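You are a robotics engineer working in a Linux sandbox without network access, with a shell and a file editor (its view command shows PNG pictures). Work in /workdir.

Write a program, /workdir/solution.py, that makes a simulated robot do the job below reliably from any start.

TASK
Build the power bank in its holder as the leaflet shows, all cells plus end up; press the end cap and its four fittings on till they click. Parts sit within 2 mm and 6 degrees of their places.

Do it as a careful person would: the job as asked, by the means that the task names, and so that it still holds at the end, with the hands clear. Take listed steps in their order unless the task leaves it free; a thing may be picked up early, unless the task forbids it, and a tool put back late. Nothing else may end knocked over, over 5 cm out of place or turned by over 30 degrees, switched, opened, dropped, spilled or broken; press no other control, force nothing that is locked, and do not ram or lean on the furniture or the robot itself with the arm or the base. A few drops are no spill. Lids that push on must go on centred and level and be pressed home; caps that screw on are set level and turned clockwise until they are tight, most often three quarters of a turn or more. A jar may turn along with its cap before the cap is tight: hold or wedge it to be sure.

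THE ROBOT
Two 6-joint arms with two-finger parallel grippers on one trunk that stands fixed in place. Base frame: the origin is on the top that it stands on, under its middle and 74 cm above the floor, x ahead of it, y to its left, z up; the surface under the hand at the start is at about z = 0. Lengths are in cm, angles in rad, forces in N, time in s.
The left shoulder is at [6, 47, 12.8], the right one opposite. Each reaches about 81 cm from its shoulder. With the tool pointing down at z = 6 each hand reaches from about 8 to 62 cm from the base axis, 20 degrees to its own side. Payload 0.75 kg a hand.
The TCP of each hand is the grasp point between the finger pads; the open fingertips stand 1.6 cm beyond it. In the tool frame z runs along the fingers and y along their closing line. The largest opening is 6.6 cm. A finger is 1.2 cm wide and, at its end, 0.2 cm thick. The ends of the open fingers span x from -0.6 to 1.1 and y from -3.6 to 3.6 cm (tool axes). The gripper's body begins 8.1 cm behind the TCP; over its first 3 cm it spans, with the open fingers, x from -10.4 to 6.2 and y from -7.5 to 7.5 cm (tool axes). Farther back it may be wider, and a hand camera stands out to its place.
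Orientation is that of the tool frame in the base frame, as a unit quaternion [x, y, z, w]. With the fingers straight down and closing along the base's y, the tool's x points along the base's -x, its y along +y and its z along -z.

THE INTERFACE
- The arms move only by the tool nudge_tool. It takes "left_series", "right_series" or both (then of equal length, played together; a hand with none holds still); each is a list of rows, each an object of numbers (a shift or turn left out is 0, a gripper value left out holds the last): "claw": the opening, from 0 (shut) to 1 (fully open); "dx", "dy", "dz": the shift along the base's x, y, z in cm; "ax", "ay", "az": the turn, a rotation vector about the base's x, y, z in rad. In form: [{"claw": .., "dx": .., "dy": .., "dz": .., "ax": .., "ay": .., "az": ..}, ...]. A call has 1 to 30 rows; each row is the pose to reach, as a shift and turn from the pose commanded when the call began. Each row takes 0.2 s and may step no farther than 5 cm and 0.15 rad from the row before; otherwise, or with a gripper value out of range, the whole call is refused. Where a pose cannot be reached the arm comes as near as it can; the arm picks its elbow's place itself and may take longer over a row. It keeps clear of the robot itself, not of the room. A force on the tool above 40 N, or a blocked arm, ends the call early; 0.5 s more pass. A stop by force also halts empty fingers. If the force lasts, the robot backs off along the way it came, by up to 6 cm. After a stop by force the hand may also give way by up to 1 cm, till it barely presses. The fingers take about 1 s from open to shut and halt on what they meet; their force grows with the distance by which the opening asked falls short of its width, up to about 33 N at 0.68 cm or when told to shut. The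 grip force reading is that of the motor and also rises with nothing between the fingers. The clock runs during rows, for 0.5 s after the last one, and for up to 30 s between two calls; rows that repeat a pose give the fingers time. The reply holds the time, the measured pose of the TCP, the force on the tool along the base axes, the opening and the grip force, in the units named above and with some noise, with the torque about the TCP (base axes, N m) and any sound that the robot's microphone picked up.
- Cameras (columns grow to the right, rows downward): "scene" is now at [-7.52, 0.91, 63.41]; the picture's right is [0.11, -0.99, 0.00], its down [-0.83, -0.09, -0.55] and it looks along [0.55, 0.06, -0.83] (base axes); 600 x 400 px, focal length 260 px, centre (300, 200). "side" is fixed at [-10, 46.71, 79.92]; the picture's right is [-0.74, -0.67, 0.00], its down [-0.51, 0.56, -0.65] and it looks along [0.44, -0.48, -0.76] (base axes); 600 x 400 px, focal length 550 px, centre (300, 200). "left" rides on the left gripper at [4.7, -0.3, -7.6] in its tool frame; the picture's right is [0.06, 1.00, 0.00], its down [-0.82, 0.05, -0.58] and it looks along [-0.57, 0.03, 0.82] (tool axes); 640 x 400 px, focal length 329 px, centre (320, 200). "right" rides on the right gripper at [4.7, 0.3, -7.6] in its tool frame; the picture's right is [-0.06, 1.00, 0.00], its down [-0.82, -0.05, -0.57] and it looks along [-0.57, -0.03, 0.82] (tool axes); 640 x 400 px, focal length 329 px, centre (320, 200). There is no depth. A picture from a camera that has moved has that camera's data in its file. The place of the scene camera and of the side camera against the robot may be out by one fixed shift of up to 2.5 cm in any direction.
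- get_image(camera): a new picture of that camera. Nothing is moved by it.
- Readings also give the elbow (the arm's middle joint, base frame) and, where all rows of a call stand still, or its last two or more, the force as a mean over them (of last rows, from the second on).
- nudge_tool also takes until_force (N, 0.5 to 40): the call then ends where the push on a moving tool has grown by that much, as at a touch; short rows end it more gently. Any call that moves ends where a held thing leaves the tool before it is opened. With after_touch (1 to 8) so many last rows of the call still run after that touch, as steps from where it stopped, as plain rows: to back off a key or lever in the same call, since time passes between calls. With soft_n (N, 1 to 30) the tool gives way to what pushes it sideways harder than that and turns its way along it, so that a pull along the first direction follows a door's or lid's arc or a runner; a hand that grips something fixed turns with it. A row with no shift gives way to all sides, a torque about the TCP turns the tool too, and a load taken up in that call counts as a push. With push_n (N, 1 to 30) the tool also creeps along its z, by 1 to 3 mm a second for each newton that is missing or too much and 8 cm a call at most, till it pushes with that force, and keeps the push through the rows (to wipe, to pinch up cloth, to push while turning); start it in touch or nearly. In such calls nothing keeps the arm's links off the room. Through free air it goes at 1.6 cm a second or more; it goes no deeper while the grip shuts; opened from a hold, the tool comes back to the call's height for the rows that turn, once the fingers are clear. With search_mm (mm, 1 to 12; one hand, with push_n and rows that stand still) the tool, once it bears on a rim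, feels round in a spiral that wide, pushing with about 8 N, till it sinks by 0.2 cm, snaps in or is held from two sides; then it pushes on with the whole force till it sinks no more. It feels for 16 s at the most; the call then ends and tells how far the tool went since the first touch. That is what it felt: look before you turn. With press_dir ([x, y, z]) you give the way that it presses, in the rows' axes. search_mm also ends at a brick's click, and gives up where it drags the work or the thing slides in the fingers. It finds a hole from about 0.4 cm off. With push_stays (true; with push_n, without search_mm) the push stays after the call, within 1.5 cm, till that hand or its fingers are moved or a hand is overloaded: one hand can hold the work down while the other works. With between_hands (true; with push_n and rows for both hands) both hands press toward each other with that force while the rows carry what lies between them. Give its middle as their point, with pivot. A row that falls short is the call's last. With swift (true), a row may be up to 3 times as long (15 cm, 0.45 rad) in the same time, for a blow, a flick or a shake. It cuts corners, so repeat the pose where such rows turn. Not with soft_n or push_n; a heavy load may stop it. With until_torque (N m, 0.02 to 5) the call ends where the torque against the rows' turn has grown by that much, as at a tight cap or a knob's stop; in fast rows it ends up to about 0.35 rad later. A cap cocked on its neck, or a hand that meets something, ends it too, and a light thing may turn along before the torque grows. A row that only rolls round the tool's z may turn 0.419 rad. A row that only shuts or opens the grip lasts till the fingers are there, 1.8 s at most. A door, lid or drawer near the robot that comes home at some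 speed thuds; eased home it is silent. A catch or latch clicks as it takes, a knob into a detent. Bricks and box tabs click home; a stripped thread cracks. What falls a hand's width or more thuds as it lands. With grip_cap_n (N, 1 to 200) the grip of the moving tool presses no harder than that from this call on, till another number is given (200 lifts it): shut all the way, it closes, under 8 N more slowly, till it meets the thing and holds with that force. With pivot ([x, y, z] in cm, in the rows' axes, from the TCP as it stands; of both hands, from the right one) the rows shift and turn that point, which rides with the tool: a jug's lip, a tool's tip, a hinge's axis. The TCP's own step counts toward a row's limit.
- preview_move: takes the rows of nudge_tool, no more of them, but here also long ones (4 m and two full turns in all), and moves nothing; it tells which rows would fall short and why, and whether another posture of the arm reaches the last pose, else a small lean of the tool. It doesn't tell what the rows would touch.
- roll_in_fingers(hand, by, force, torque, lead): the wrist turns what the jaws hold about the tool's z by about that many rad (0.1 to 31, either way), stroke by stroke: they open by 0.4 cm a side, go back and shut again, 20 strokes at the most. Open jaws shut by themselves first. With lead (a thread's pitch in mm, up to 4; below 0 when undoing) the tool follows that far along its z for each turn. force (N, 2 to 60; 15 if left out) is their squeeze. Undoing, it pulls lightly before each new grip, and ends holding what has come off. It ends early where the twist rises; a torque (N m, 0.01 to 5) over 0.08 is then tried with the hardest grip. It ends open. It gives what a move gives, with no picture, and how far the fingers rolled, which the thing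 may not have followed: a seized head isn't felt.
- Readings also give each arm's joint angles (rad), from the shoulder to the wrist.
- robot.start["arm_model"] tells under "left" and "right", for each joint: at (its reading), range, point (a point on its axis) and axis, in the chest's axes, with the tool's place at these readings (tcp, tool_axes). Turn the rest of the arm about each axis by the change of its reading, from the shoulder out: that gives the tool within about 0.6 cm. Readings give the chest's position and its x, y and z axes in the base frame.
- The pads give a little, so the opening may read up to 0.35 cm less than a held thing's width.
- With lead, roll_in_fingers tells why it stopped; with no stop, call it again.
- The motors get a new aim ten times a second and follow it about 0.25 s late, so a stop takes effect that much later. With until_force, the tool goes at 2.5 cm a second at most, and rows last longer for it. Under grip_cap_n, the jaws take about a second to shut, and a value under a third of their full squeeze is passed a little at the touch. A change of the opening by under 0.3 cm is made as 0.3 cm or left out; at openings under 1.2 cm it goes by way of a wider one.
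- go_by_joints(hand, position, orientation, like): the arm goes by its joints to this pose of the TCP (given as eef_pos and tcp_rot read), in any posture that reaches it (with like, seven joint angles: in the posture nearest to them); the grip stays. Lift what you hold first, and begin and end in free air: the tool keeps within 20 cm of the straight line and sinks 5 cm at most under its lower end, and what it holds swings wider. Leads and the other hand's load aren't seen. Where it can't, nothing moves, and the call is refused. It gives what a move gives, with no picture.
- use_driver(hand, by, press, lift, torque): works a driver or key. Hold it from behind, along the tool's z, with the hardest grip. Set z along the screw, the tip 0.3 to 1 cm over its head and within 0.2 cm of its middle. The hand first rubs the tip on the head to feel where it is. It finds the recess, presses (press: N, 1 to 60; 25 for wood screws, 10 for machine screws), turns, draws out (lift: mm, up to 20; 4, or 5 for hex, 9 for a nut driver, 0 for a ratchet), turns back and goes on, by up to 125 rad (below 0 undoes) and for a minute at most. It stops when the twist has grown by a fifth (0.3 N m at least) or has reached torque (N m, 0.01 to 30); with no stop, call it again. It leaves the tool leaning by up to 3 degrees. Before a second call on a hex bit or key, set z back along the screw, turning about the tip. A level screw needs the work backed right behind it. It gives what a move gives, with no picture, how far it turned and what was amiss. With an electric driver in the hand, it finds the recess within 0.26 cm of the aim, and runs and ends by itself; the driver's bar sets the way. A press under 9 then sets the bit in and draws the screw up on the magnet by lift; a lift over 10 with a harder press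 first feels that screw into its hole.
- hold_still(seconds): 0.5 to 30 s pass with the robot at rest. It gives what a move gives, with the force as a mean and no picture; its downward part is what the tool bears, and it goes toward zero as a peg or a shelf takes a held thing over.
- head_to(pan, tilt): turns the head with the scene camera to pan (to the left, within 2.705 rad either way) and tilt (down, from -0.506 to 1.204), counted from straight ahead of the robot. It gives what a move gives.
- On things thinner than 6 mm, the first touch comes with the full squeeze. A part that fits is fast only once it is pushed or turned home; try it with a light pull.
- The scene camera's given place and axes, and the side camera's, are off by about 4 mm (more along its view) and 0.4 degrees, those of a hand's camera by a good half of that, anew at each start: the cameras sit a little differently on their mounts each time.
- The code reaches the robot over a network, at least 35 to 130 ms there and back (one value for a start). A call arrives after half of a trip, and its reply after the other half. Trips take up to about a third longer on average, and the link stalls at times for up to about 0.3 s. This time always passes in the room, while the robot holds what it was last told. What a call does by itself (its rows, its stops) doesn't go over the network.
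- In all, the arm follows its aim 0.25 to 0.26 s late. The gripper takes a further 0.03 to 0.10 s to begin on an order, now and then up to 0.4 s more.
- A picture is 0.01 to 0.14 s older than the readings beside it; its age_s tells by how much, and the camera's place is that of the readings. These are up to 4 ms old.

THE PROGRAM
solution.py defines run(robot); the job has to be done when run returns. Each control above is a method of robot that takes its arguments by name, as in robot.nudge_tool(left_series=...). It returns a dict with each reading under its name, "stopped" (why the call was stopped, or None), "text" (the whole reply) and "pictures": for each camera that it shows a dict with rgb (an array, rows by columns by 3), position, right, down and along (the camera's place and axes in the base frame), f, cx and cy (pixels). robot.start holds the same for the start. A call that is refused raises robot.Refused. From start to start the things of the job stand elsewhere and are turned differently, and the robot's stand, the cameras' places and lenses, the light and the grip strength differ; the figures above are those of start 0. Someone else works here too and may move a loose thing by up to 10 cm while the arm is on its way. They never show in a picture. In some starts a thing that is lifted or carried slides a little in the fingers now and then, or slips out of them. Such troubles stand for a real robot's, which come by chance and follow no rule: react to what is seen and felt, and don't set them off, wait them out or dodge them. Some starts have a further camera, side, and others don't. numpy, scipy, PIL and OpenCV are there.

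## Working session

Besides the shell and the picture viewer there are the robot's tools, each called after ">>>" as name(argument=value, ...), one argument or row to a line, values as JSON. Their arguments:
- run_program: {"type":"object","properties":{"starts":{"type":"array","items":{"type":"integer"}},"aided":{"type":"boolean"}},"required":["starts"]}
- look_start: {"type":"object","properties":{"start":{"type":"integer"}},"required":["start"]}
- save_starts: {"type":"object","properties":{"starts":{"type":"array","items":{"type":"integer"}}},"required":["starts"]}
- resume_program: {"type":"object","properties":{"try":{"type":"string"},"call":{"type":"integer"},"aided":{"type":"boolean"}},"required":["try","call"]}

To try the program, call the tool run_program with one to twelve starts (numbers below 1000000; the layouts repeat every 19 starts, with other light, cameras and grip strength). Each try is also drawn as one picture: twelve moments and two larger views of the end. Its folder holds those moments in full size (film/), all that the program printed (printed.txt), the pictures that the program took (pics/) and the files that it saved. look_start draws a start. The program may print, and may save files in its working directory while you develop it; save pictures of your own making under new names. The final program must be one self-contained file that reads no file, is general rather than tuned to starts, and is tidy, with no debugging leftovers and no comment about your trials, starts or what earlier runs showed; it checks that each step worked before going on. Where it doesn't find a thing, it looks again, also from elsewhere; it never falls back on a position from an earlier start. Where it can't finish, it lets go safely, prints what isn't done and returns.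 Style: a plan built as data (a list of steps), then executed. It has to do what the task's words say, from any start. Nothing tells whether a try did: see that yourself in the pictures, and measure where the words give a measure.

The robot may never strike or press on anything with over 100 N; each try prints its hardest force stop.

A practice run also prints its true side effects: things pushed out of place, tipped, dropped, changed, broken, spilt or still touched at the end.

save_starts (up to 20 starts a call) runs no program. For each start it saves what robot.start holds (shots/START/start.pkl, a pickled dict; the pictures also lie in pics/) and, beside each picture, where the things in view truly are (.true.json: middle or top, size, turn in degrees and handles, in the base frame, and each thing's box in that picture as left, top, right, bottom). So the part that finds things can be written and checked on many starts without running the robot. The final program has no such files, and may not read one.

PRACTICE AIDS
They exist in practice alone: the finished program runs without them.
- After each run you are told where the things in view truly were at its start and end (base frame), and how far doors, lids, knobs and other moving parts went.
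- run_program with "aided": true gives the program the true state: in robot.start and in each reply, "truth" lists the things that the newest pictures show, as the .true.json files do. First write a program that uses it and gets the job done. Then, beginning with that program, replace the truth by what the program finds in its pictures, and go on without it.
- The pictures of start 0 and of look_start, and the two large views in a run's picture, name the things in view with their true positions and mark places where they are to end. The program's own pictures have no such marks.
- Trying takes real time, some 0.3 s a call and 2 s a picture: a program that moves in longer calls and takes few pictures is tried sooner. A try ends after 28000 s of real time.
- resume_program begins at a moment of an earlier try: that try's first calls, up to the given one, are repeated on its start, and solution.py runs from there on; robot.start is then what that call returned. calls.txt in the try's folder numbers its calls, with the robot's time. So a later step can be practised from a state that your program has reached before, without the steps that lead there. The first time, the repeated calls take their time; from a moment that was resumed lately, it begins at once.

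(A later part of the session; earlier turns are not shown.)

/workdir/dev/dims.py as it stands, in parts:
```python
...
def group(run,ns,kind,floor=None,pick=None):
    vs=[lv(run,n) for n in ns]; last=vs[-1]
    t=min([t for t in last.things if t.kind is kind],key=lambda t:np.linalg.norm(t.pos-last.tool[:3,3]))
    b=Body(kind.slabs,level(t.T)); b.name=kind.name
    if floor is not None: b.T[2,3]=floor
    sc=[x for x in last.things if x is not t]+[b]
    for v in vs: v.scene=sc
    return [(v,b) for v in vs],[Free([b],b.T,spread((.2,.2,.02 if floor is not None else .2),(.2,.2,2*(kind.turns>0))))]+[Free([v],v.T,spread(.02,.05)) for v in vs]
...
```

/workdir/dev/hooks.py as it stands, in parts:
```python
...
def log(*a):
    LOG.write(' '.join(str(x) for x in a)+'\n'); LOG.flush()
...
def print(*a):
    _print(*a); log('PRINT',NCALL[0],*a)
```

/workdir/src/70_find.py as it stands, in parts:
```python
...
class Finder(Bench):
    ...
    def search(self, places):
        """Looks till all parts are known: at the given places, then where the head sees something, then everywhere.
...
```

View /workdir/v/show.jpg

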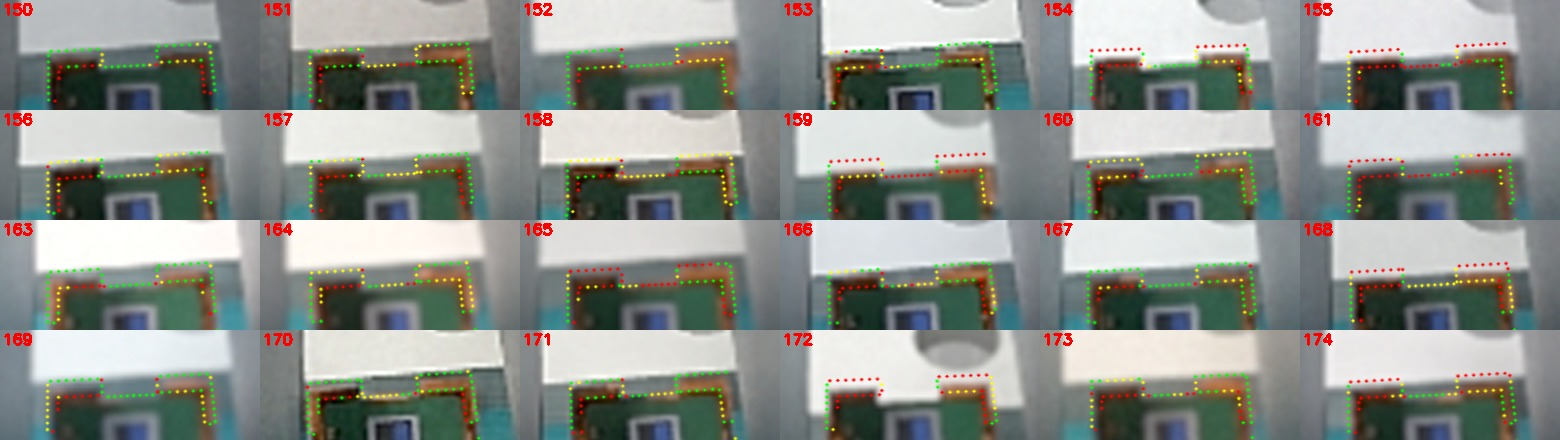

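```bash
cd /workdir && cat > /tmp/st.py <<'E'
import re,glob,sys
for d in sorted(glob.glob('runs/03[789]_*')+glob.glob('runs/05[127]_*')):
    L=open(d+'/log.txt').read()
    if 'STEP 10' not in L: continue
    part=L[L.index('STEP 10'):]; part=part[:part.index('STEP 11')] if 'STEP 11' in part else part
    while 'SINK' in part:
        i=part.index('SINK'); head=part[:i]; sink=part[i:].split('\n')[0]; part=part[i+5:]
        cs=[(float(m[0]),*map(float,m[1].split())) for m in re.findall(r'creep \d+ . z (\S+) err \[([^\]]+)\]',head)]
        if not cs: continue
        rest=float(re.search(r'rests (\S+)',sink).group(1)); z0=cs[-1][0]+cs[-1][3]/10-rest
        k=max(j for j in range(len(cs)) if j==0 or cs[j][0]>cs[j-1][0]+.5)
        cs=cs[k+5:]
        s=' '.join('%.2f%s%s'%(c[0]+c[3]/10-z0,'*' if c[3]>(1.4 if (j==0 or cs[j-1][0]-c[0]<.4) else 3.5) else '','(%.1f,%.1f)'%c[1:3] if max(abs(c[1]),abs(c[2]))>1.2 else '') for j,c in enumerate(cs))
        print(d[5:8],d[-3:],s[:150])
E
python /tmp/st.py
```

```text
037 128 6.43 6.23 6.16 5.95 5.57 5.17 4.58 3.94 3.85*(-2.2,-1.2) 3.50(-2.1,-1.0) 3.12 2.71 2.43(0.8,2.0) 1.83 1.22 0.79 0.54 0.34 0.21 0.15 0.12* 0.08*(-0.0,1
037 129 6.71* 6.60 6.41 6.05 5.88 5.57 5.30 4.84 4.15 3.77 3.42*(-0.9,-1.8) 2.86(-0.2,-1.6) 2.48(1.3,1.4) 1.93(1.3,0.9) 1.48 1.01 0.43 0.19 0.09 0.08* 0.06*(0
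037 130 6.53 6.24 6.05 5.93 5.79 5.34 5.02 4.43 3.91 3.65(-0.4,-2.4) 3.12(-0.3,-1.6) 2.82(1.6,1.5) 2.28 1.88 1.29 0.93 0.35 0.11 0.10* 0.09*
037 131 6.39 6.12 6.02 5.65 5.60*(-1.8,-0.9) 5.48(-0.7,-1.3) 4.99(0.7,2.5) 4.41 4.10 3.58 3.13 2.55 1.95 1.49 1.06 0.58 0.35 0.24 0.16 0.13* 0.14*(0.3,1.7)
037 132 6.65 6.42 6.28 5.99 5.64 4.95 4.73 4.31 3.79 3.36 2.92 2.35 1.87 1.43 0.98 0.38 0.16 0.09 0.08* 0.05*
037 133 6.36 6.07 5.94 5.76 5.17 4.73 4.34 3.92 3.52 3.01 2.62 2.10 1.60 1.11 0.66 0.45 0.29 0.17 0.11* 0.13*(0.2,1.4)
037 134 -0.03 -0.03*
037 134 6.51 6.32 6.01 5.89 5.63 5.12 4.75 4.26 3.71 3.16 2.73 2.24 1.74 1.20 0.82 0.56 0.33 0.21 0.09 0.06* 0.05*(-0.1,-1.3)
038 135 6.19 5.92 5.77 5.37 4.83 4.76* 4.64 4.11 3.52 2.92(-1.7,-1.4) 2.36 1.25 1.01 0.94*(1.1,1.8) 0.96*(1.0,1.9)
038 135 6.30 6.19 6.07 5.83 5.61 5.24 4.61 4.26 3.75 3.22 2.76 2.23 1.75 1.20 0.71 0.49 0.33 0.20 0.11 0.10* 0.08*
038 136 6.40 6.25 6.10 5.81 5.56 5.12 4.67(-1.6,-1.5) 4.19 3.68 3.27 2.71 2.21 1.80 1.30 0.77 0.56 0.41 0.18 0.17* 0.15*(0.0,1.3)
038 137 6.33(-0.1,-1.4) 6.24 6.13 5.93 5.76 5.28 4.79 4.31 3.78 3.28 2.62 2.26 1.77 1.26 0.83(-1.3,0.2) 0.62(-1.3,0.5) 0.45(-1.4,0.5) 0.28(-1.3,0.4) 0.11 0.08
038 138 6.35 6.25 6.04 5.76 5.34 4.80 4.29 3.81 3.35 2.84 2.32 1.74 1.25 0.77 0.50 0.45* 0.26 0.16 0.11* 0.09*(0.0,1.4)
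038 139 6.44 6.17 6.09 5.64 5.34 5.05* 4.77* 4.32 3.81 3.22 2.55 2.17 1.77 1.27 0.59 0.46 0.32 0.11 0.07* 0.08*
038 140 6.26 6.16 5.96 5.77 5.34 4.83 4.33 3.81 3.36 2.91 2.31 1.77 1.33 0.74 0.53 0.37 0.24 0.17 0.16* 0.14*(0.7,1.6)
038 141 6.38 6.10 5.86 5.66 5.53* 5.26 4.61 4.22 4.06(0.2,-2.7) 3.77(0.1,-1.8) 3.56(1.3,1.7) 3.00 2.39 1.96 1.45 1.03 0.48 0.28 0.10 0.09* 0.08*
038 142 6.49 6.22 6.08 5.84 5.73 5.28 4.95 4.35 3.93 3.50 2.98 2.55 2.02 1.60 1.10 0.62 0.29 0.20 0.13 0.10* 0.09*
039 143 6.44 6.20 6.02 5.95 5.73 5.21 4.62 4.17 3.80 3.32 2.81 2.33 1.87 1.28 0.82 0.57 0.40 0.27 0.24* 0.19*
039 144 6.51 6.16 6.09 5.90 5.72 5.19 5.10*(-2.2,-1.7) 4.89(-1.3,-0.6) 4.60(0.6,1.6) 3.95 3.56 2.94 2.52 2.09 1.53 1.06 0.52 0.30 0.13 0.12* 0.11*
039 145 6.55 6.21 6.06 5.77 5.33 4.83 4.33 4.20* 3.87(-1.3,-1.3) 3.53(0.5,1.4) 2.98 2.55 2.02 1.53 1.03 0.52 0.34 0.13 0.09* 0.08*
039 146 6.37 6.32* 6.27*
039 146 6.41 6.14 6.04 5.92 5.71 5.21 5.08* 4.77 4.29 3.89 3.54 3.05 2.45 2.05 1.47 0.97 0.53 0.33 0.25 0.18 0.17*(0.5,1.4) 0.16*(0.5,1.6)
039 149 6.60*(1.0,2.1) 6.42(0.6,1.4) 6.06 5.67 4.77(-1.7,0.7) 4.29 3.69 3.27 2.80 2.13 1.83(0.1,1.6) 1.42(0.1,1.8) 1.03 0.71* 0.53 0.33 0.22 0.12 0.11*(0.1,1.
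039 150 6.56 6.39 6.20 5.83 5.69 5.29 4.70 4.29 3.76 3.32 2.72 2.23 1.77 1.27 0.78 0.52 0.37 0.11 0.09* 0.10*(0.2,1.6)
051 151 6.34 6.09 6.08* 5.68 5.27 4.71 4.08 3.75 3.13(-2.5,-1.4) 2.69(-1.7,-1.2) 1.72 1.17 0.69 0.52 0.31 0.17 0.08 0.08* 0.07*
051 152 6.46 6.33 6.00 5.76 5.30 4.75 4.19 3.75 3.36(-0.0,-1.3) 3.04*(0.7,1.3) 2.54 1.92 1.47 1.04 0.52 0.31 0.18 0.13* 0.13*
051 153 6.35 6.20 6.04 5.87 5.73 5.16 4.65 4.07 3.48 3.23 2.60 2.16 1.57 1.01 0.71 0.49 0.36 0.19 0.20* 0.19*
051 154 6.40 6.24 5.80 5.79 5.67 5.21 4.72 4.28 3.58 3.24 2.73 2.20 1.76 1.26 0.97 0.37 0.17 0.14* 0.11*
051 155 6.43 6.18 5.99 5.77 5.39 4.79(-1.9,-1.6) 4.25(-1.3,-0.8) 3.54 2.99 2.51 1.99 1.46 1.04 0.79 0.64 0.42 0.35 0.23 0.18*(-0.2,1.3) 0.14*(0.7,1.9)
051 156 6.47 6.18 5.99 5.87 5.63 5.13 4.62 4.15 3.63 3.10 2.62 2.18 1.63 1.25 0.66 0.46 0.22 0.07 0.03* -0.02*
051 157 6.27 6.06 5.98 5.71 5.17 4.76 4.17 3.68 3.19 2.76 2.21 1.66 1.26 0.70 0.44 0.17 0.14* 0.11*
051 158 6.59 6.41 6.18 6.03 5.63 5.23 4.70 4.22 4.06(-1.2,-1.6) 3.50 3.13(0.8,1.6) 2.60 2.07 1.69 1.17 0.64 0.35 0.22 0.16 0.11*
052 159 6.45 6.15 6.15* 5.85 5.65 5.11 4.66 4.48(-1.9,-1.2) 4.07 3.57 3.05 2.64 2.21 1.62 1.19 0.74 0.50 0.33 0.16 0.13* 0.12*(-0.1,1.5)
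052 160 6.56 6.17 6.12* 5.95 5.60 5.17 4.89 4.45(-1.5,-0.5) 3.93 3.37 2.84 2.44 1.97 1.41 0.96 0.36 0.15 0.12* 0.11*
052 161 6.56* 6.17 6.01 5.82 5.74 5.13 4.52 3.93 4.09*(-2.2,-0.8) 3.89(-1.8,-0.6) 3.41(0.3,1.4) 2.89 2.38 1.93 1.46 0.99 0.53 0.29 0.20 0.12(0.2,1.6) 0.11*(0.
052 163 6.32 6.25 6.04 5.76 5.16 4.96 4.40 4.06 3.60 3.11 2.59 2.08 1.48 1.12 0.56 0.41 0.22 0.17* 0.15*
052 164 6.32 6.01 5.89 5.60 5.23 4.73 4.25 3.69 3.24 2.73 2.19 1.75 1.25 0.72 0.51 0.40 0.20 0.12 0.08* 0.08*(0.1,1.6)
052 165 6.39 6.31 6.00 5.79 5.24 4.62 4.66* 4.68*
052 165 6.43 6.15 5.96 5.63(-0.1,-1.4) 5.25 5.34*(-0.1,-1.4) 5.20 4.82 4.18(-1.5,-0.8) 3.74 3.17 2.86 2.42 1.90 1.48 0.88 0.70 0.50 0.27 0.12 0.09* 0.08*
052 166 6.25 5.99 5.96* 5.89
052 166 6.47 6.31 6.11 5.77 5.27 4.81 4.18 3.58 3.69*(-1.3,-2.5) 3.64*
052 166 6.28 6.12 5.98 5.70 5.17 4.88 4.89* 4.90*(-1.6,0.2)
052 166 6.32 6.05 5.78 5.47 5.20* 4.78 4.25(-1.0,-1.4) 3.76(-0.6,-1.6) 2.66(1.8,1.8) 2.30(1.6,1.8) 1.74 1.24 0.70 0.37 0.28 0.06 0.05* 0.06*
057 167 6.18 6.05 5.86 5.71 5.29 4.67 4.10 3.83 3.28 2.88 2.36 1.79 1.35 0.89 0.75 0.55 0.25 0.21* 0.17*
057 168 6.53 6.23 6.12 5.88 5.75 5.20 4.75 4.52(-0.8,-1.6) 4.04(-0.6,-1.5) 3.62 3.22 2.65 2.09 1.69 1.12 0.63 0.46 0.18 0.10 0.09* 0.07*
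057 169 6.30(0.1,-1.3) 6.27* 6.08 5.91 5.92* 5.81 5.54 5.17 4.56(-0.8,-1.8) 3.96(-0.4,-1.4) 3.12 2.58 2.05 1.56 1.17(0.4,1.3) 0.54 0.41 0.36* 0.31*
057 170 6.47 6.28 6.03 5.86 5.65 5.12 4.68 4.63*(-2.5,-0.7) 4.65*(-1.5,-1.0)
057 170 6.56 6.32 6.18 5.89 5.68 5.31 5.13* 4.52 4.05 3.57(-1.9,-1.6) 3.06(-1.2,-2.0) 2.50(1.5,1.3) 1.93 1.57 1.10 0.62 0.39 0.20 0.16* 0.15*
057 171 6.43 6.27 5.99 5.84 5.73 5.15 4.63 3.96 3.51 3.24(-1.9,-1.2) 2.72(-1.6,-1.5) 2.32(1.0,2.4) 1.64 1.32 0.76 0.55 0.25 0.18 0.13* 0.11*
057 172 6.60 6.32 6.08 5.91 5.78 5.22 4.61 4.17 4.14*(-1.5,-1.3) 3.82(-1.2,-1.6) 3.38 3.03(1.2,1.8) 2.59 2.12 1.54 1.01 0.50 0.35 0.23 0.17(0.1,1.4) 0.14*(0.2
057 173 6.36 6.29 6.24* 5.99(-2.6,1.3) 5.92(-2.8,2.0) 5.89*(-3.1,2.0) 5.88*(-3.0,2.4)
057 174 6.21 6.14 6.00 5.66 5.20 5.08*(0.3,-2.7) 4.74(0.5,-1.8) 4.35 3.82 3.39(0.3,1.4) 2.84 2.30 1.87 1.33 0.88 0.78 0.53 0.35 0.20 0.15* 0.14*(-0.1,1.4)
```

```bash
cd /workdir && wc -l src/*.py && cat src/90_plan.py src/95_run.py
```

```text
   116 src/10_geom.py
   112 src/20_solid.py
   157 src/30_parts.py
   259 src/40_fit.py
    49 src/45_hand.py
   240 src/50_arm.py
   102 src/55_space.py
   172 src/60_bench.py
   349 src/70_find.py
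   475 src/80_skills.py
    25 src/90_plan.py
    14 src/95_run.py
  2070 total
# ---------------------------------------------------------------- the plan

@dataclass
class Step:
    """A part goes to `at` in the frame of the first of the parts `on`, guided over the last `depth` of its way down.
    It comes down `beside` that place while a neighbour is in the way, and may end off by `play`."""
    kind: Kind
    on: tuple
    at: tuple
    depth: float
    click: bool = False
    beside: float = 0.0
    play: float = 0.18


PLAN = [*[Step(CELL, (BASE,), (x, 0, 0.4), 2.0, beside=-0.4, play=0.35) for x in BORES[::-1]],
        Step(SPACER, (BASE, CELL), (0, 0, 6.25), 0.7, play=0.22),
        Step(STRIP, (SPACER,), (0, 0, 0.84), 0.55),
        Step(BOARD, (SPACER, STRIP), (0, 0, 1.1), 0.3),
        Step(GAUGE, (BOARD,), (WINDOW, 0, 0.16), 0.25, play=0.13),
        Step(SLEEVE, (SPACER, BOARD, GAUGE), (0, 0, -5.0), 6.4, play=0.25),
        Step(CAP, (SLEEVE,), (0, 0, 6.95), 0.4, True),
        Step(RED, (CAP,), (BUTTON, 0, 0.47), 0.55, True),
        Step(YELLOW, (CAP,), (LENS, 0, 0.47), 0.55, True),
        *[Step(COVER, (CAP,), (x, 0, 0.47), 0.55, True) for x in PORTS]]
def run(robot):
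    builder, done = Builder(robot, Counter(step.kind for step in PLAN)), 0
    try:
        builder.find_fixtures()
        for step in PLAN:
            if not builder.do(step):
                print('The %s sits in its place, but it has not been heard to click.' % step.kind.name)
            done += 1
        print('The power bank is built.')
    except (Trouble, robot.Refused) as trouble:
        print('Stopped: %s.  Not done: %s.' % (trouble, ', '.join(step.kind.name for step in PLAN[done:])))
    for finish in (builder.empty_hands, *[partial(builder.park, arm) for arm in builder.arms]):
        with suppress(Trouble, robot.Refused):
            finish()
```

```bash
cd /workdir && cat src/80_skills.py
```

```text
# ---------------------------------------------------------------- picking and placing

PAD = np.array([0.42, 0.0, 1.1])  # where the fingers bear on a thing, in the tool's frame
TIPS = Fingers.RIM[1:3]
LOOKS = (-3.5, 2.5, 9.0), (-2.5, -2.0, 6.5)  # where a thing lies in the tool's frame while it is looked at
SECOND_LOOKS = (-7.0, -3.5, 7.0), (0.0, 3.0, 7.0)
# how far beside its measured place a part is aimed at each attempt
MISSES = 0.06 * np.array([(0, 0), (0, 0), (0, 0), (1, 0), (-1, 0), (0, 1), (0, -1),
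                          (2, 0), (-2, 0), (1, 1.5), (-1, -1.5), (1, -1.5), (-1, 1.5)])


def grasp(tip, heading, lean):
    """The tool's pose in the frame of an upright part that it grips with the fingertips at that height."""
    rot = tool_pose((0, 0, 0), heading, lean)
    tips, pad = apply(rot, TIPS), apply(rot, PAD)
    return pose((-pad[0], -pad[1], tip - tips[:, 2].min())) @ rot


def upright(T):
    """The tool's pose T with its fingers pointing nearly straight down."""
    heading = np.arctan2(-T[0, 1], T[1, 1])
    lean = np.arcsin(T[:2, 2] @ (np.cos(heading), np.sin(heading)))
    return tool_pose(T[:3, 3], heading, np.clip(lean, -6 * DEG, 26 * DEG))


def pinches(thing, righting):
    """How a thing can be gripped as it lies: the closing line and the point in its own frame, and a penalty."""
    kind, up = thing.kind, thing.T[2, :3]
    height, rolls = min(kind.tip + 0.4, kind.size[2] - 0.2), [0]
    points = [(x * (kind.size[0] / 2 - 1), 0, height) for x in ((0, 1, -1, 0.5, -0.5) if kind.size[0] > 10 else [0])]
    if kind is CELL and up[2] < -0.7:
        points = [(0, 0, kind.size[2] - height)]
    elif kind is CELL and up[2] < 0.7:
        points, rolls = [(0, 0, z) for z in ((height, 5.9, 4.0) if righting else (3.25, 0.7, 5.8))], (0, 20, -20)
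    if kind.turns or abs(up[2]) > 0.95:
        axes = [(spin(EZ, angle * DEG)[:3, 0], 0) for angle in range(0, 360, 90 if kind.turns else 45)]
    else:
        axes = [(apply(spin(EZ, roll * DEG), np.cross(EZ, up) * sign), abs(roll) / 8)
                for roll, sign in product(rolls, (1, -1))]
    if max(kind.size) < 2.1 and not righting:
        axes += [(thing.T[:2, :3].T @ way, 3) for way in disc(1, n=12)]
    for (axis, penalty), point in product(axes, points):
        if abs(unit(axis) @ up) < 0.36 and np.ptp(kind.corners @ unit(axis)) < 5:
            yield unit(axis), point, penalty + 2 * (point != points[0])


def rests_after(thing, axis, point, righting):
    """How a thing that is gripped so may be put down: as it lies or, `righting`, upright.  One that is upside down
    is first laid on its side or, if it is long, held by an end and left to topple over onto the spot."""
    resting = thing.kind.resting
    if not righting:
        return [resting(pose(rot=thing.T[:3, :3])) if thing.kind.tumbles else thing.levelled()]
    if thing.T[2, 2] > -0.35:
        return [np.eye(4)]
    if thing.kind.size[0] < 10:
        return [resting(spin(axis, sign * np.pi / 2)) for sign in (1, -1)]
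    return [shift(x=-0.8 * point[0]) @ resting(spin(EY, -75 * DEG * np.sign(point[0])))] * (abs(point[0]) > 4)


@dataclass
class Move:
    """How a thing is carried: `hold` is the tool's pose in the thing's frame, `turn` the thing's pose in that of
    its goal, `span` its width between the fingers and `gap` how much wider they open."""
    arm: Arm
    thing: Thing
    hold: np.ndarray
    turn: np.ndarray
    span: float
    gap: float = 1.4

    def tool_for(self, goal):
        return goal @ self.turn @ inv(self.arm.grip)


class Builder(Finder):
    """Carries out the steps.  The more `tries` of a step have failed, the more its choices are left to chance;
    an arm that has `balked` in it is chosen less, above all for a like pose."""

    def __init__(self, robot, wanted):
        super().__init__(robot, wanted)
        self.move, self.tries, self.balked, self.chance = None, 0, [], np.random.default_rng(0)

    def support(self, step):
        return [thing for kind in step.on for thing in self.all(kind) if thing.built]

    def goal(self, step):
        return self.support(step)[0].T @ shift(*step.at)

    def rate(self, move):
        """How good a way to pick the thing up this is; sets the gap of the fingers."""
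        arm, T = move.arm, move.thing.T @ move.hold
        q = arm.chain.posture(T)
        if q is None or arm.chain.posture(raised(T, 3.5)) is None:
            return -np.inf
        scores = {}
        for gap in (1.4, 0.7):
            space = room(arm, q, move.span + gap, self.others(move.thing, *self.all(MAT)))
            scores[gap] = min(space, 0.8) * 3 + gap if space > -0.12 else -np.inf
        move.gap = max(scores, key=scores.get)
        comfort = 3 * min(q[2], 0.9) - 0.5 * abs(q[5] + 0.3) - 2 * max(q[4] - 1.9, 0)
        chance = self.chance.normal() * 0.3 * max(self.tries - 1, 0)
        apart = [np.linalg.norm(gap6(T, tried) / np.repeat([5, 0.5], 3)) for who, tried in self.balked if who is arm]
        return scores[move.gap] + comfort - move.span - sum(1.5 + 4 * (gap < 1) for gap in apart) + chance

    def placing_moves(self, thing, goal):
        """The ways to bring an upright thing to the goal, each with a bonus for how well it suits the goal."""
        kind = thing.kind
        tip = max(kind.tip, 0.06) if thing.pos[2] < 0.65 else kind.tip + 0.13 * self.over_holder(thing)
        for arm, (rank, lean) in product(self.arms, enumerate(kind.leans)):
            away = 0.0 if goal[:3, 0] @ (goal[:3, 3] - arm.chain.shoulder) > 0 else np.pi
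            at_goal = goal @ grasp(tip, away, lean * DEG)
            q = arm.chain.posture(raised(at_goal, 4.5))
            if q is not None and all(arm.chain.posture(raised(at_goal, up)) is not None for up in (0, kind.lift)):
                for angle in np.arange(kind.turns or 12) * 2 * np.pi / (kind.turns or 12):
                    move = Move(arm, thing, grasp(tip, away + angle, lean * DEG), spin(EZ, -angle), kind.size[1])
                    yield move, 4 * min(q[2], 0.9) - 0.4 * rank

    def shifting_moves(self, thing, righting):
        """The ways to put a thing elsewhere, each with a bonus for a steep hand."""
        kind = thing.kind
        for axis, point, penalty in pinches(thing, righting):
            span, across = np.ptp(kind.corners @ axis), thing.T[:3, :3] @ axis
            roll = spin(unit(np.cross(across, EZ)), np.arcsin(across[2]))
            tips = np.vstack([TIPS + side * (span / 2 + 0.7) * EY for side in (1, -1)])
            for rest, lean in product(rests_after(thing, axis, point, righting), range(-60, 61, 15)):
                rot = roll @ tool_pose((0, 0, 0), np.arctan2(-across[0], across[1]), lean * DEG)
                hold = inv(thing.T) @ facing(rot, apply(thing.T, point), PAD)
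                steepness = [-(T @ hold)[2, 2] for T in (thing.T, rest)]
                if min(steepness) > 0.45:
                    lows = [apply(T @ hold, tips)[:, 2].min() - apply(T, kind.corners)[:, 2].min()
                            for T in (thing.T, rest)]
                    hold = hold @ shift(z=min(0, *[(low - 0.08) / steep for low, steep in zip(lows, steepness)]))
                    for arm in self.arms:
                        yield Move(arm, thing, hold, rest, span), 6 * min(steepness) - penalty

    def ranked(self, moves):
        """Those of the moves that can be made, the best first."""
        rated = [(self.rate(move) + bonus, move) for move, bonus in moves]
        return [move for score, move in sorted(rated, key=lambda pair: -pair[0]) if score > -np.inf]

    def leads_on(self, thing, T, goal):
        """Whether the thing could be taken on toward the goal from pose T, and from a little to either side."""
        before, able, stands = thing.T, True, tilt_of(T) < 0.3
        for side in (-1.5, 1.5):
            thing.T = shift(y=side) @ T
            moves = self.placing_moves(thing, goal) if stands else self.shifting_moves(thing, True)
            able = able and any(self.rate(move) > -np.inf and (stands or list(islice(self.spots(move, goal), 1)))
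                                for move, _ in moves)
        thing.T = before
        return able

    def spots(self, move, goal):
        """Free places on the bare table where the hand can set the thing down, the handiest for the goal first."""
        arm, thing, hold = move.arm, move.thing, move.turn @ move.hold
        radius = np.hypot(*apply(move.turn, thing.kind.corners)[:, :2].T).max()
        points = lattice(np.arange(2, 50, 3.0), np.arange(-39, 46, 3.0), [0], 0)[:, :3]
        points = points[in_work_area(points) & (points[:, 0] > radius - 2)]
        for other in self.others(thing):
            points = points[other.distance(points) > radius + {MAT: 1.5, HOLDER: 10}.get(other.kind, 5)]
        reach = {a: np.hypot(*(points - a.chain.shoulder)[:, :2].T) for a in self.arms}
        onward = [reach[way.arm] for way, _ in self.placing_moves(thing, goal)] or [reach[arm]]
        cost = np.linalg.norm(points - thing.pos, axis=1) + 2 * np.abs(reach[arm] - 36)
        cost += 6 * np.maximum(np.min(onward, axis=0) - 52, 0)
        for point, angle in product(points[np.argsort(cost)][:25], (0, -45, 45, -90, 90, -135, 135, 180)):
            spot = flat(*point, arm.bearing(point) - np.arctan2(-hold[0, 1], hold[1, 1]) + angle * DEG)
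            q = arm.chain.posture(spot @ hold)
            if (q is not None and arm.chain.usable(q, 0.2) and arm.chain.posture(raised(spot @ hold, 5)) is not None
                    and room(arm, q, arm.full, self.others(thing), table=False) > 1.5
                    and room(arm, q, move.span, []) > -0.12):
                yield spot

    def rearrange(self, thing, goal):
        """Sets the thing down on a free spot from where it can be taken on.  Tells whether there was a way to."""
        if thing.kind is CELL and abs(thing.T[2, 2]) < 0.7:
            self.look_at_end(thing)
        for righting, choosy in ((True, True), (True, False), (False, True))[::1 + (tilt_of(thing.T) < 0.3)]:
            for move in self.ranked(self.shifting_moves(thing, righting))[:10]:
                for spot in self.spots(move, goal):
                    if not choosy or self.leads_on(thing, spot @ move.turn, goal):
                        self.pick(move)
                        self.set_down(move, spot)
                        return True
        return False

    def set_down(self, move, goal):
        """Lowers the held thing onto the table at `goal` and lets go."""
        arm = move.arm
        self.travel(arm, raised(move.tool_for(goal), 2.5))
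        heights = (1.7, 1.1, 0.6) if self.check_grip(arm, arm.view()) else (2.2,)
        T, foot = move.tool_for(goal), apply(arm.grip @ inv(move.turn), (0, 0, 0))
        self.lower(arm, T, foot, heights, 1.0, 0.3, 0)
        arm.send([(0, 0, self.sink(arm, T, foot, 0, patience=1)[1], 0, 0, 0)])
        move.thing.T = flat(*apply(arm.T, foot)[:2], 0, yaw_of(goal)) @ move.turn
        self.release(move, 1.6)
        if move.thing.middle[2] > 4.5:
            raise Trouble('the %s has been left to topple' % move.thing.kind.name, move.thing)

    @staticmethod
    def lower(arm, T, point, heights, across, along, radius):
        """Comes down in steps to the last height over T, and starts anew until all that lies within `radius` of
        the point is off by less than `across` sideways and `along` in height."""
        for attempt in range(5):
            if attempt:
                arm.follow(arm.line(raised(T, heights[0] + 0.9), 0.6))
                arm.follow(arm.line(raised(T, heights[0] + 0.4), 0.6))
            error = arm.error(T, point)
            if -error[2] < heights[0] - 1:
                raise NoWay('the %s hand does not rise' % arm.side)
            for k, height in enumerate(heights):
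                askew = max(abs(error[5]) * radius / 0.02, np.linalg.norm(error[3:]) / (0.55 * DEG)) > 1
                turning = k == 0 or askew and k < len(heights) - 1
                error = arm.steer(raised(T, height), point, turning, 1 if k < 2 else 0.7)
            if max((np.hypot(*error[:2]) + radius * abs(error[5])) / across, abs(error[2]) / along) < 1 + 0.2 * attempt:
                return

    @staticmethod
    def sink(arm, T, point, depth, patience=2):
        """Goes down toward T till the point gets no lower.  Returns how high over T it rests, and how far the
        aim has gone on beyond that."""
        error, stalls, owed = arm.error(T, point), 0, 0.0
        height = -error[2]
        while stalls < patience and height > -0.35:
            guided = not stalls and 0.9 < height < depth - 0.6
            stride = 0.5 if guided else 0.2
            askew = guided and height > 2 and np.linalg.norm(error[3:]) > 0.8 * DEG
            error = arm.steer(raised(T, height - stride), point, askew, 0.5)
            height -= stride + error[2]
            stalls, owed = (stalls + 1, owed - error[2]) if -error[2] > 0.7 * stride else (0, max(-error[2], 0))
        return height, owed

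    def pick(self, move):
        """Measures the thing on the way down to it, grips it, lifts it and sees that it is held."""
        self.move, arm, thing, views = move, move.arm, move.thing, []
        gone = Trouble('the %s is not where it was' % thing.kind.name, thing)
        for seen_at, slides in zip(LOOKS, ((25, 8), (0,))):
            before, T, fits = thing.T, thing.T @ move.hold, []
            views.append(self.look_at(arm, upright(T), apply(T, PAD), seen_at))
            for slide in slides:
                thing.T = before
                fits.append((self.locate(views, [thing], (0.5, 0.5, 0.1), (1, 1, 6), slide), thing.T))
            agreement, thing.T = max(fits, key=lambda fit: fit[0])
            if agreement < 0.5:
                raise gone
        agreement = self.settle(views, thing, 0.2)
        tumbled = thing.kind.tumbles or thing.kind in self.fallen and tilt_of(thing.T) > 1
        if tumbled and agreement < 0.8 and self.reconsider(views, thing, agreement):
            raise Trouble('the %s lies otherwise than it seemed' % thing.kind.name)
        if agreement < (0.75 if thing.kind.tumbles and self.tries < 2 else 0.5):
            raise gone
        T = thing.T @ move.hold
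        self.travel(arm, raised(T, 3.4), move.span + move.gap, rest=0)
        arm.follow(arm.line(raised(T, 2.3), 0.6), rest=1)
        views.append(arm.view())
        self.locate(views, [thing], (0.3, 0.3, 0.06), (0.5, 0.5, 3))
        if Edges(views[-1], thing, self.things).agreement() < 0.4:
            raise gone
        axis = thing.T[:3, 2]
        if thing.kind is CELL and self.read_poles(thing, views) and thing.T[:3, 2] @ axis < 0:
            raise Trouble('the cell is the other way round')
        if thing.kind is GAUGE and axis[2] > 0.9 and reads_backward(views[-1], thing):
            thing.T = thing.T @ spin(EZ, np.pi)
            raise Trouble('the gauge is the other way round')
        T = thing.T @ move.hold
        self.lower(arm, T, PAD, (1.7, 1.0, 0.45, 0), 0.16, 0.05 + 0.04 * thing.kind.size[2], 1.0)
        if np.linalg.norm(arm.error(T, PAD)[:3]) > 1:
            self.release(move, move.gap)
            raise NoWay('the %s hand does not get down to the %s' % (arm.side, thing.kind.name))
        arm.relax()
        arm.jaws(0)
        if not -0.55 < arm.width - move.span < (0 if self.over_holder(thing) else 0.25):
            self.release(move, move.gap)
            raise Trouble('the fingers missed the %s' % thing.kind.name, None if self.over_holder(thing) else thing)
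        grip = inv(arm.T) @ thing.T
        grip[1, 3] -= apply(grip, apply(move.hold, PAD) * (1, 0, 1))[1]
        arm.held, arm.grip, arm.settled = thing, grip, grip
        arm.follow(arm.line(raised(arm.T, thing.kind.lift if self.over_holder(thing) else 4.0), 0.8), rest=2)
        self.watch_grip(arm)

    def watch_grip(self, arm):
        """A picture, in which the held thing has been measured."""
        view = arm.view()
        if not self.check_grip(arm, view):
            raise Trouble('the %s has slipped in the fingers' % arm.held.kind.name, arm.held)
        return view

    def check_grip(self, arm, view):
        """Measures how the thing sits in the fingers.  One picture tells little about its range, so it is taken to
        sit as before or to have slid mostly downward.  Tells whether the thing was found there."""
        thing, about, camera = arm.held, arm.T @ pose(PAD), view.T
        before, ray = arm.T @ arm.settled, unit(apply(about, (0, 0, 0)) - view.pos)
        unsure = spread(0, 0) + block_diag(np.outer(ray, ray) * (0.4 / thing.kind.size[0]) ** 2, np.zeros((3, 3)))

        def fit(T, cm, deg):
            thing.T, slide = T, Free([thing], T @ inv(before) @ about, spread(cm, (0.4, deg, 0.4)))
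            slide.x = log6(inv(about) @ slide.about)
            edges = refine([(view, thing)], [slide, Free([view], pose(view.pos), unsure)], self.things, (6, 4, 3, 2))
            agreement, view.T = edges[0].agreement(), camera
            return agreement, thing.T, slide.x[:3]

        agreement, T, slid = fit(before, (0.05, 0.02, 0.07), 2.5)
        if np.linalg.norm(slid) > 0.08:
            agreement, T, _ = fit(T, (0.08, 0.02, 0.3) if slid[2] > 0 else (0.12, 0.02, 0.07), 3)
        if agreement < 0.75:
            thing.T = before
            xs, zs, tilts = np.arange(-1.05, 1.1, 0.15), np.arange(-0.3, 1.7, 0.15), np.arange(-20, 21, 2) * DEG
            poses = motions(about, xs, 0, zs, 0, tilts, 0) @ before
            likely = best_few(Edges(view, thing, self.things), poses, 2.5, 5)
            fits = [fit(guess, (0.12, 0.02, 0.4), 5) for guess in likely]
            fits = [(agreement + 0.08, T, slid), *[found for found in fits if found[2][2] > -0.35]]
            agreement, T, _ = max(fits, key=lambda found: found[0])
        if agreement < 0.5 or arm.width < 0.3:
            thing.T = before
            return False
        thing.T, arm.grip = T, inv(arm.T) @ T
        if np.linalg.norm(apply(T, thing.outline()) - apply(before, thing.outline()), axis=1).max() > 0.2:
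            arm.settled = arm.grip
        return True

    @staticmethod
    def correct_range(arm, lower):
        """Takes the held thing to be that much lower than it was thought, on the same line of sight."""
        ray = arm.held.middle - apply(arm.T, arm.mount[:3, 3])
        arm.held.T = pose(ray * lower / -ray[2]) @ arm.held.T
        arm.grip = arm.settled = inv(arm.T) @ arm.held.T

    def aim(self, move, step):
        """Measures the held thing against its place from both sides and from right above.  Returns the tool's goal."""
        arm, support, views = move.arm, self.support(step), []
        top = max(t.pos[2] + t.kind.size[2] for t in self.things if t.built)
        clear = max(top - self.goal(step)[2, 3] + 1.2, step.depth + 2.0)
        aside = 3.2 + 0.025 * step.kind.size[0] * step.kind.size[2]

        def measure():
            self.track(views, self.watch_grip(arm), support, (0.1, 0.1, 0.04), (0.05, 0.05, 0.4))

        for back, side in ((4.0, aside), (2.0, -aside)):
            T = move.tool_for(self.goal(step))
            options = [raised(pose(unit(T[:3, 0] * (1, 1, 0)) * (back + more) + T[:3, 1] * side * part) @ T, clear)
                       for more, part in ((0, 1), (2, 1), (2, 0.6))]
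            load = apply(arm.grip, arm.held.outline())
            T = next((T for T in options if self.fits(arm, T, arm.width, load=load) > 0.8), None)
            if T is not None:
                self.travel(arm, T)
                measure()
        T = move.tool_for(self.goal(step) @ shift(x=step.beside))
        self.travel(arm, raised(T, clear), rest=0)
        arm.follow(arm.line(raised(T, step.depth + 2.0), 0.7), rest=1)
        measure()
        if not views:
            raise Trouble('the place for the %s cannot be seen' % step.kind.name)
        return move.tool_for(self.goal(step))

    def insert(self, move, step):
        """Brings the held thing down to its seat, again and again if it lands on the rim.  A part that clicks is
        pressed home, unless the fingertips would be propped on the rim before that."""
        arm, kind = move.arm, step.kind
        radius, small = kind.size[0] / 2 if kind.turns else 0, kind.size[0] < 3
        for attempt, miss in enumerate(MISSES):
            T = pose(self.goal(step)[:3, :2] @ miss) @ self.aim(move, step)
            foot, arm.clicked = arm.grip[:3, 3], False
            self.lower(arm, raised(T, step.depth), foot, (1.4, 1.0, 0.7, 0.45, 0.2), 0.06, 0.25, radius)
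            height, owed = self.sink(arm, T, foot, step.depth)
            propped = step.depth - apply(inv(arm.grip), TIPS)[:, 2].min() if small else 0
            if step.click and height < 0.78 * step.depth and propped < 0.02:
                arm.press()
            arm.send([(0, 0, owed, 0, 0, 0)])
            seated = max(min(0.6 * step.depth, 2.5 * step.play), min(propped + 0.1, 0.8 * step.depth))
            if arm.clicked or height < seated + 0.01 * attempt:
                return
            if small and abs(height - step.depth) < 0.5:
                self.correct_range(arm, 0.7 * (height - step.depth + 0.03))
            arm.follow(arm.line(raised(T, step.depth + 2.2), 0.6))
        raise Trouble('the %s does not go in' % kind.name)

    def push_home(self, move, step):
        """Presses with the fingertips on top of a part that sits in its place.  One that stands proud, as it
        does when it is wedged askew, is first rubbed till it drops in."""
        arm, size = move.arm, step.kind.size
        heading = np.arctan2(-move.hold[0, 1], move.hold[1, 1])
        T = move.thing.T @ grasp(size[2] - 0.1, heading, 0)
        if arm.chain.posture(raised(T, 2.5)) is None:
            T = move.thing.T @ grasp(size[2] - 0.1, heading, np.arccos(-move.hold[2, 2]))
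        self.travel(arm, raised(T, 2.5), max(size[1] - 1.2, 0))
        self.lower(arm, T, PAD, (1.6, 1.1, 0.6), 0.12, 0.25, 0)
        height, owed = self.sink(arm, T, PAD, 0)
        if height > 0.42 and size[0] < 3:
            arm.rub()
        else:
            arm.press()
            arm.send([(0, 0, owed, 0, 0, 0)])
        arm.follow(arm.line(raised(T, 3.0), 0.8))

    @staticmethod
    def release(move, gap):
        arm = move.arm
        arm.held = None
        arm.jaws(move.span + gap)
        arm.follow(arm.line(raised(arm.T, 3.0), 0.8))

    def inspect(self, move, step):
        """Looks whether the thing sits at its place, in doubt from further sides.  One that has yet to click may
        stand proud of it."""
        thing, support, views = move.thing, self.support(step), []
        for count, seen_at in enumerate(LOOKS + SECOND_LOOKS, 1):
            thing.T = self.goal(step) @ move.turn
            T = thing.T @ move.hold
            view = self.look_at(move.arm, T, apply(T, PAD), seen_at)
            self.track(views, view, [thing, *support], 0.1, (0.05, 0.05, 0.4))
            if count < len(LOOKS):
                continue
            agreement = self.locate(views or [view], [thing], 0.2, 3)
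            self.locate(views or [view], support, 0.05, (0.05, 0.05, 0.3))
            goal = self.goal(step) @ move.turn
            off = thing.middle - apply(goal, (0, 0, thing.kind.size[2] / 2))
            off = np.linalg.norm(off - EZ * np.clip(off[2], -0.1, 0.5 * step.depth * step.click))
            askew = np.linalg.norm(log6(inv(goal) @ thing.T)[3:] / (7, 3.5, 3.5)) / DEG
            amiss = max(off / step.play, askew)
            if agreement > 0.55 and amiss < min(1 + 0.2 * self.tries, 1.4) or step.click and move.arm.clicked:
                thing.T = goal
                return
        thing.T = thing.T if agreement > 0.55 else goal
        raise Trouble('the %s does not sit right' % thing.kind.name)

    def fetch(self, step):
        """Picks up a part for the step, after standing one up or bringing it nearer if need be.  One that lies
        amiss at the goal goes first."""
        loose, goal = [thing for thing in self.all(step.kind) if not thing.built], self.goal(step)
        loose = [thing for thing in loose if np.linalg.norm(thing.middle[:2] - goal[:2, 3]) < 3] or loose
        for _ in range(5):
            for move in self.ranked(way for t in loose if tilt_of(t.T) < 0.3 for way in self.placing_moves(t, goal)):
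                self.pick(move)
                return move
            if not any(self.rearrange(thing, goal) for thing in sorted(loose, key=lambda thing: -thing.T[2, 2])):
                break
        raise Trouble('there is no way to grip the %s' % step.kind.name)

    def empty_hands(self):
        """Puts down whatever is still in the fingers."""
        for arm in self.arms:
            if arm.held and arm.width > 0.3:
                arm.follow(arm.line(raised(arm.T, 3.0), 0.8))
                spots = list(islice(self.spots(self.move, self.one(BASE).T), max(4 * self.tries - 3, 1)))
                if not spots:
                    raise Trouble('there is no room to put the %s down' % arm.held.kind.name)
                self.set_down(self.move, spots[-1])
            arm.held = None

    def do(self, step):
        """Carries out one step of the plan, and tries again when it goes wrong.  Tells whether a click that was
        due has been heard."""
        lost, self.balked = [], []
        for self.tries in range(8):
            try:
                self.empty_hands()
                places = [np.r_[thing.middle[:2], 1.0] for thing in lost]
                self.things, lost = self.others(*lost), []
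                self.search(places)
                move = self.fetch(step)
                self.insert(move, step)
                self.release(move, 0.8)
                self.inspect(move, step)
                for _ in range(5):
                    if step.click and not move.arm.clicked:
                        self.push_home(move, step)
                        self.inspect(move, step)
                move.thing.T, move.thing.built = self.goal(step), True
                return move.arm.clicked or not step.click
            except Trouble as trouble:
                print('%s; trying again' % trouble)
                if isinstance(trouble, NoWay) and self.move:
                    self.balked.append((self.move.arm, self.move.thing.T @ self.move.hold))
                dropped = [arm.held for arm in self.arms if arm.width <= 0.3]
                lost = [thing for thing in self.things if thing in (*lost, trouble.lost, *dropped)]
                self.fallen |= {thing.kind for thing in dropped if thing}
        raise Trouble('too many tries have failed')
```

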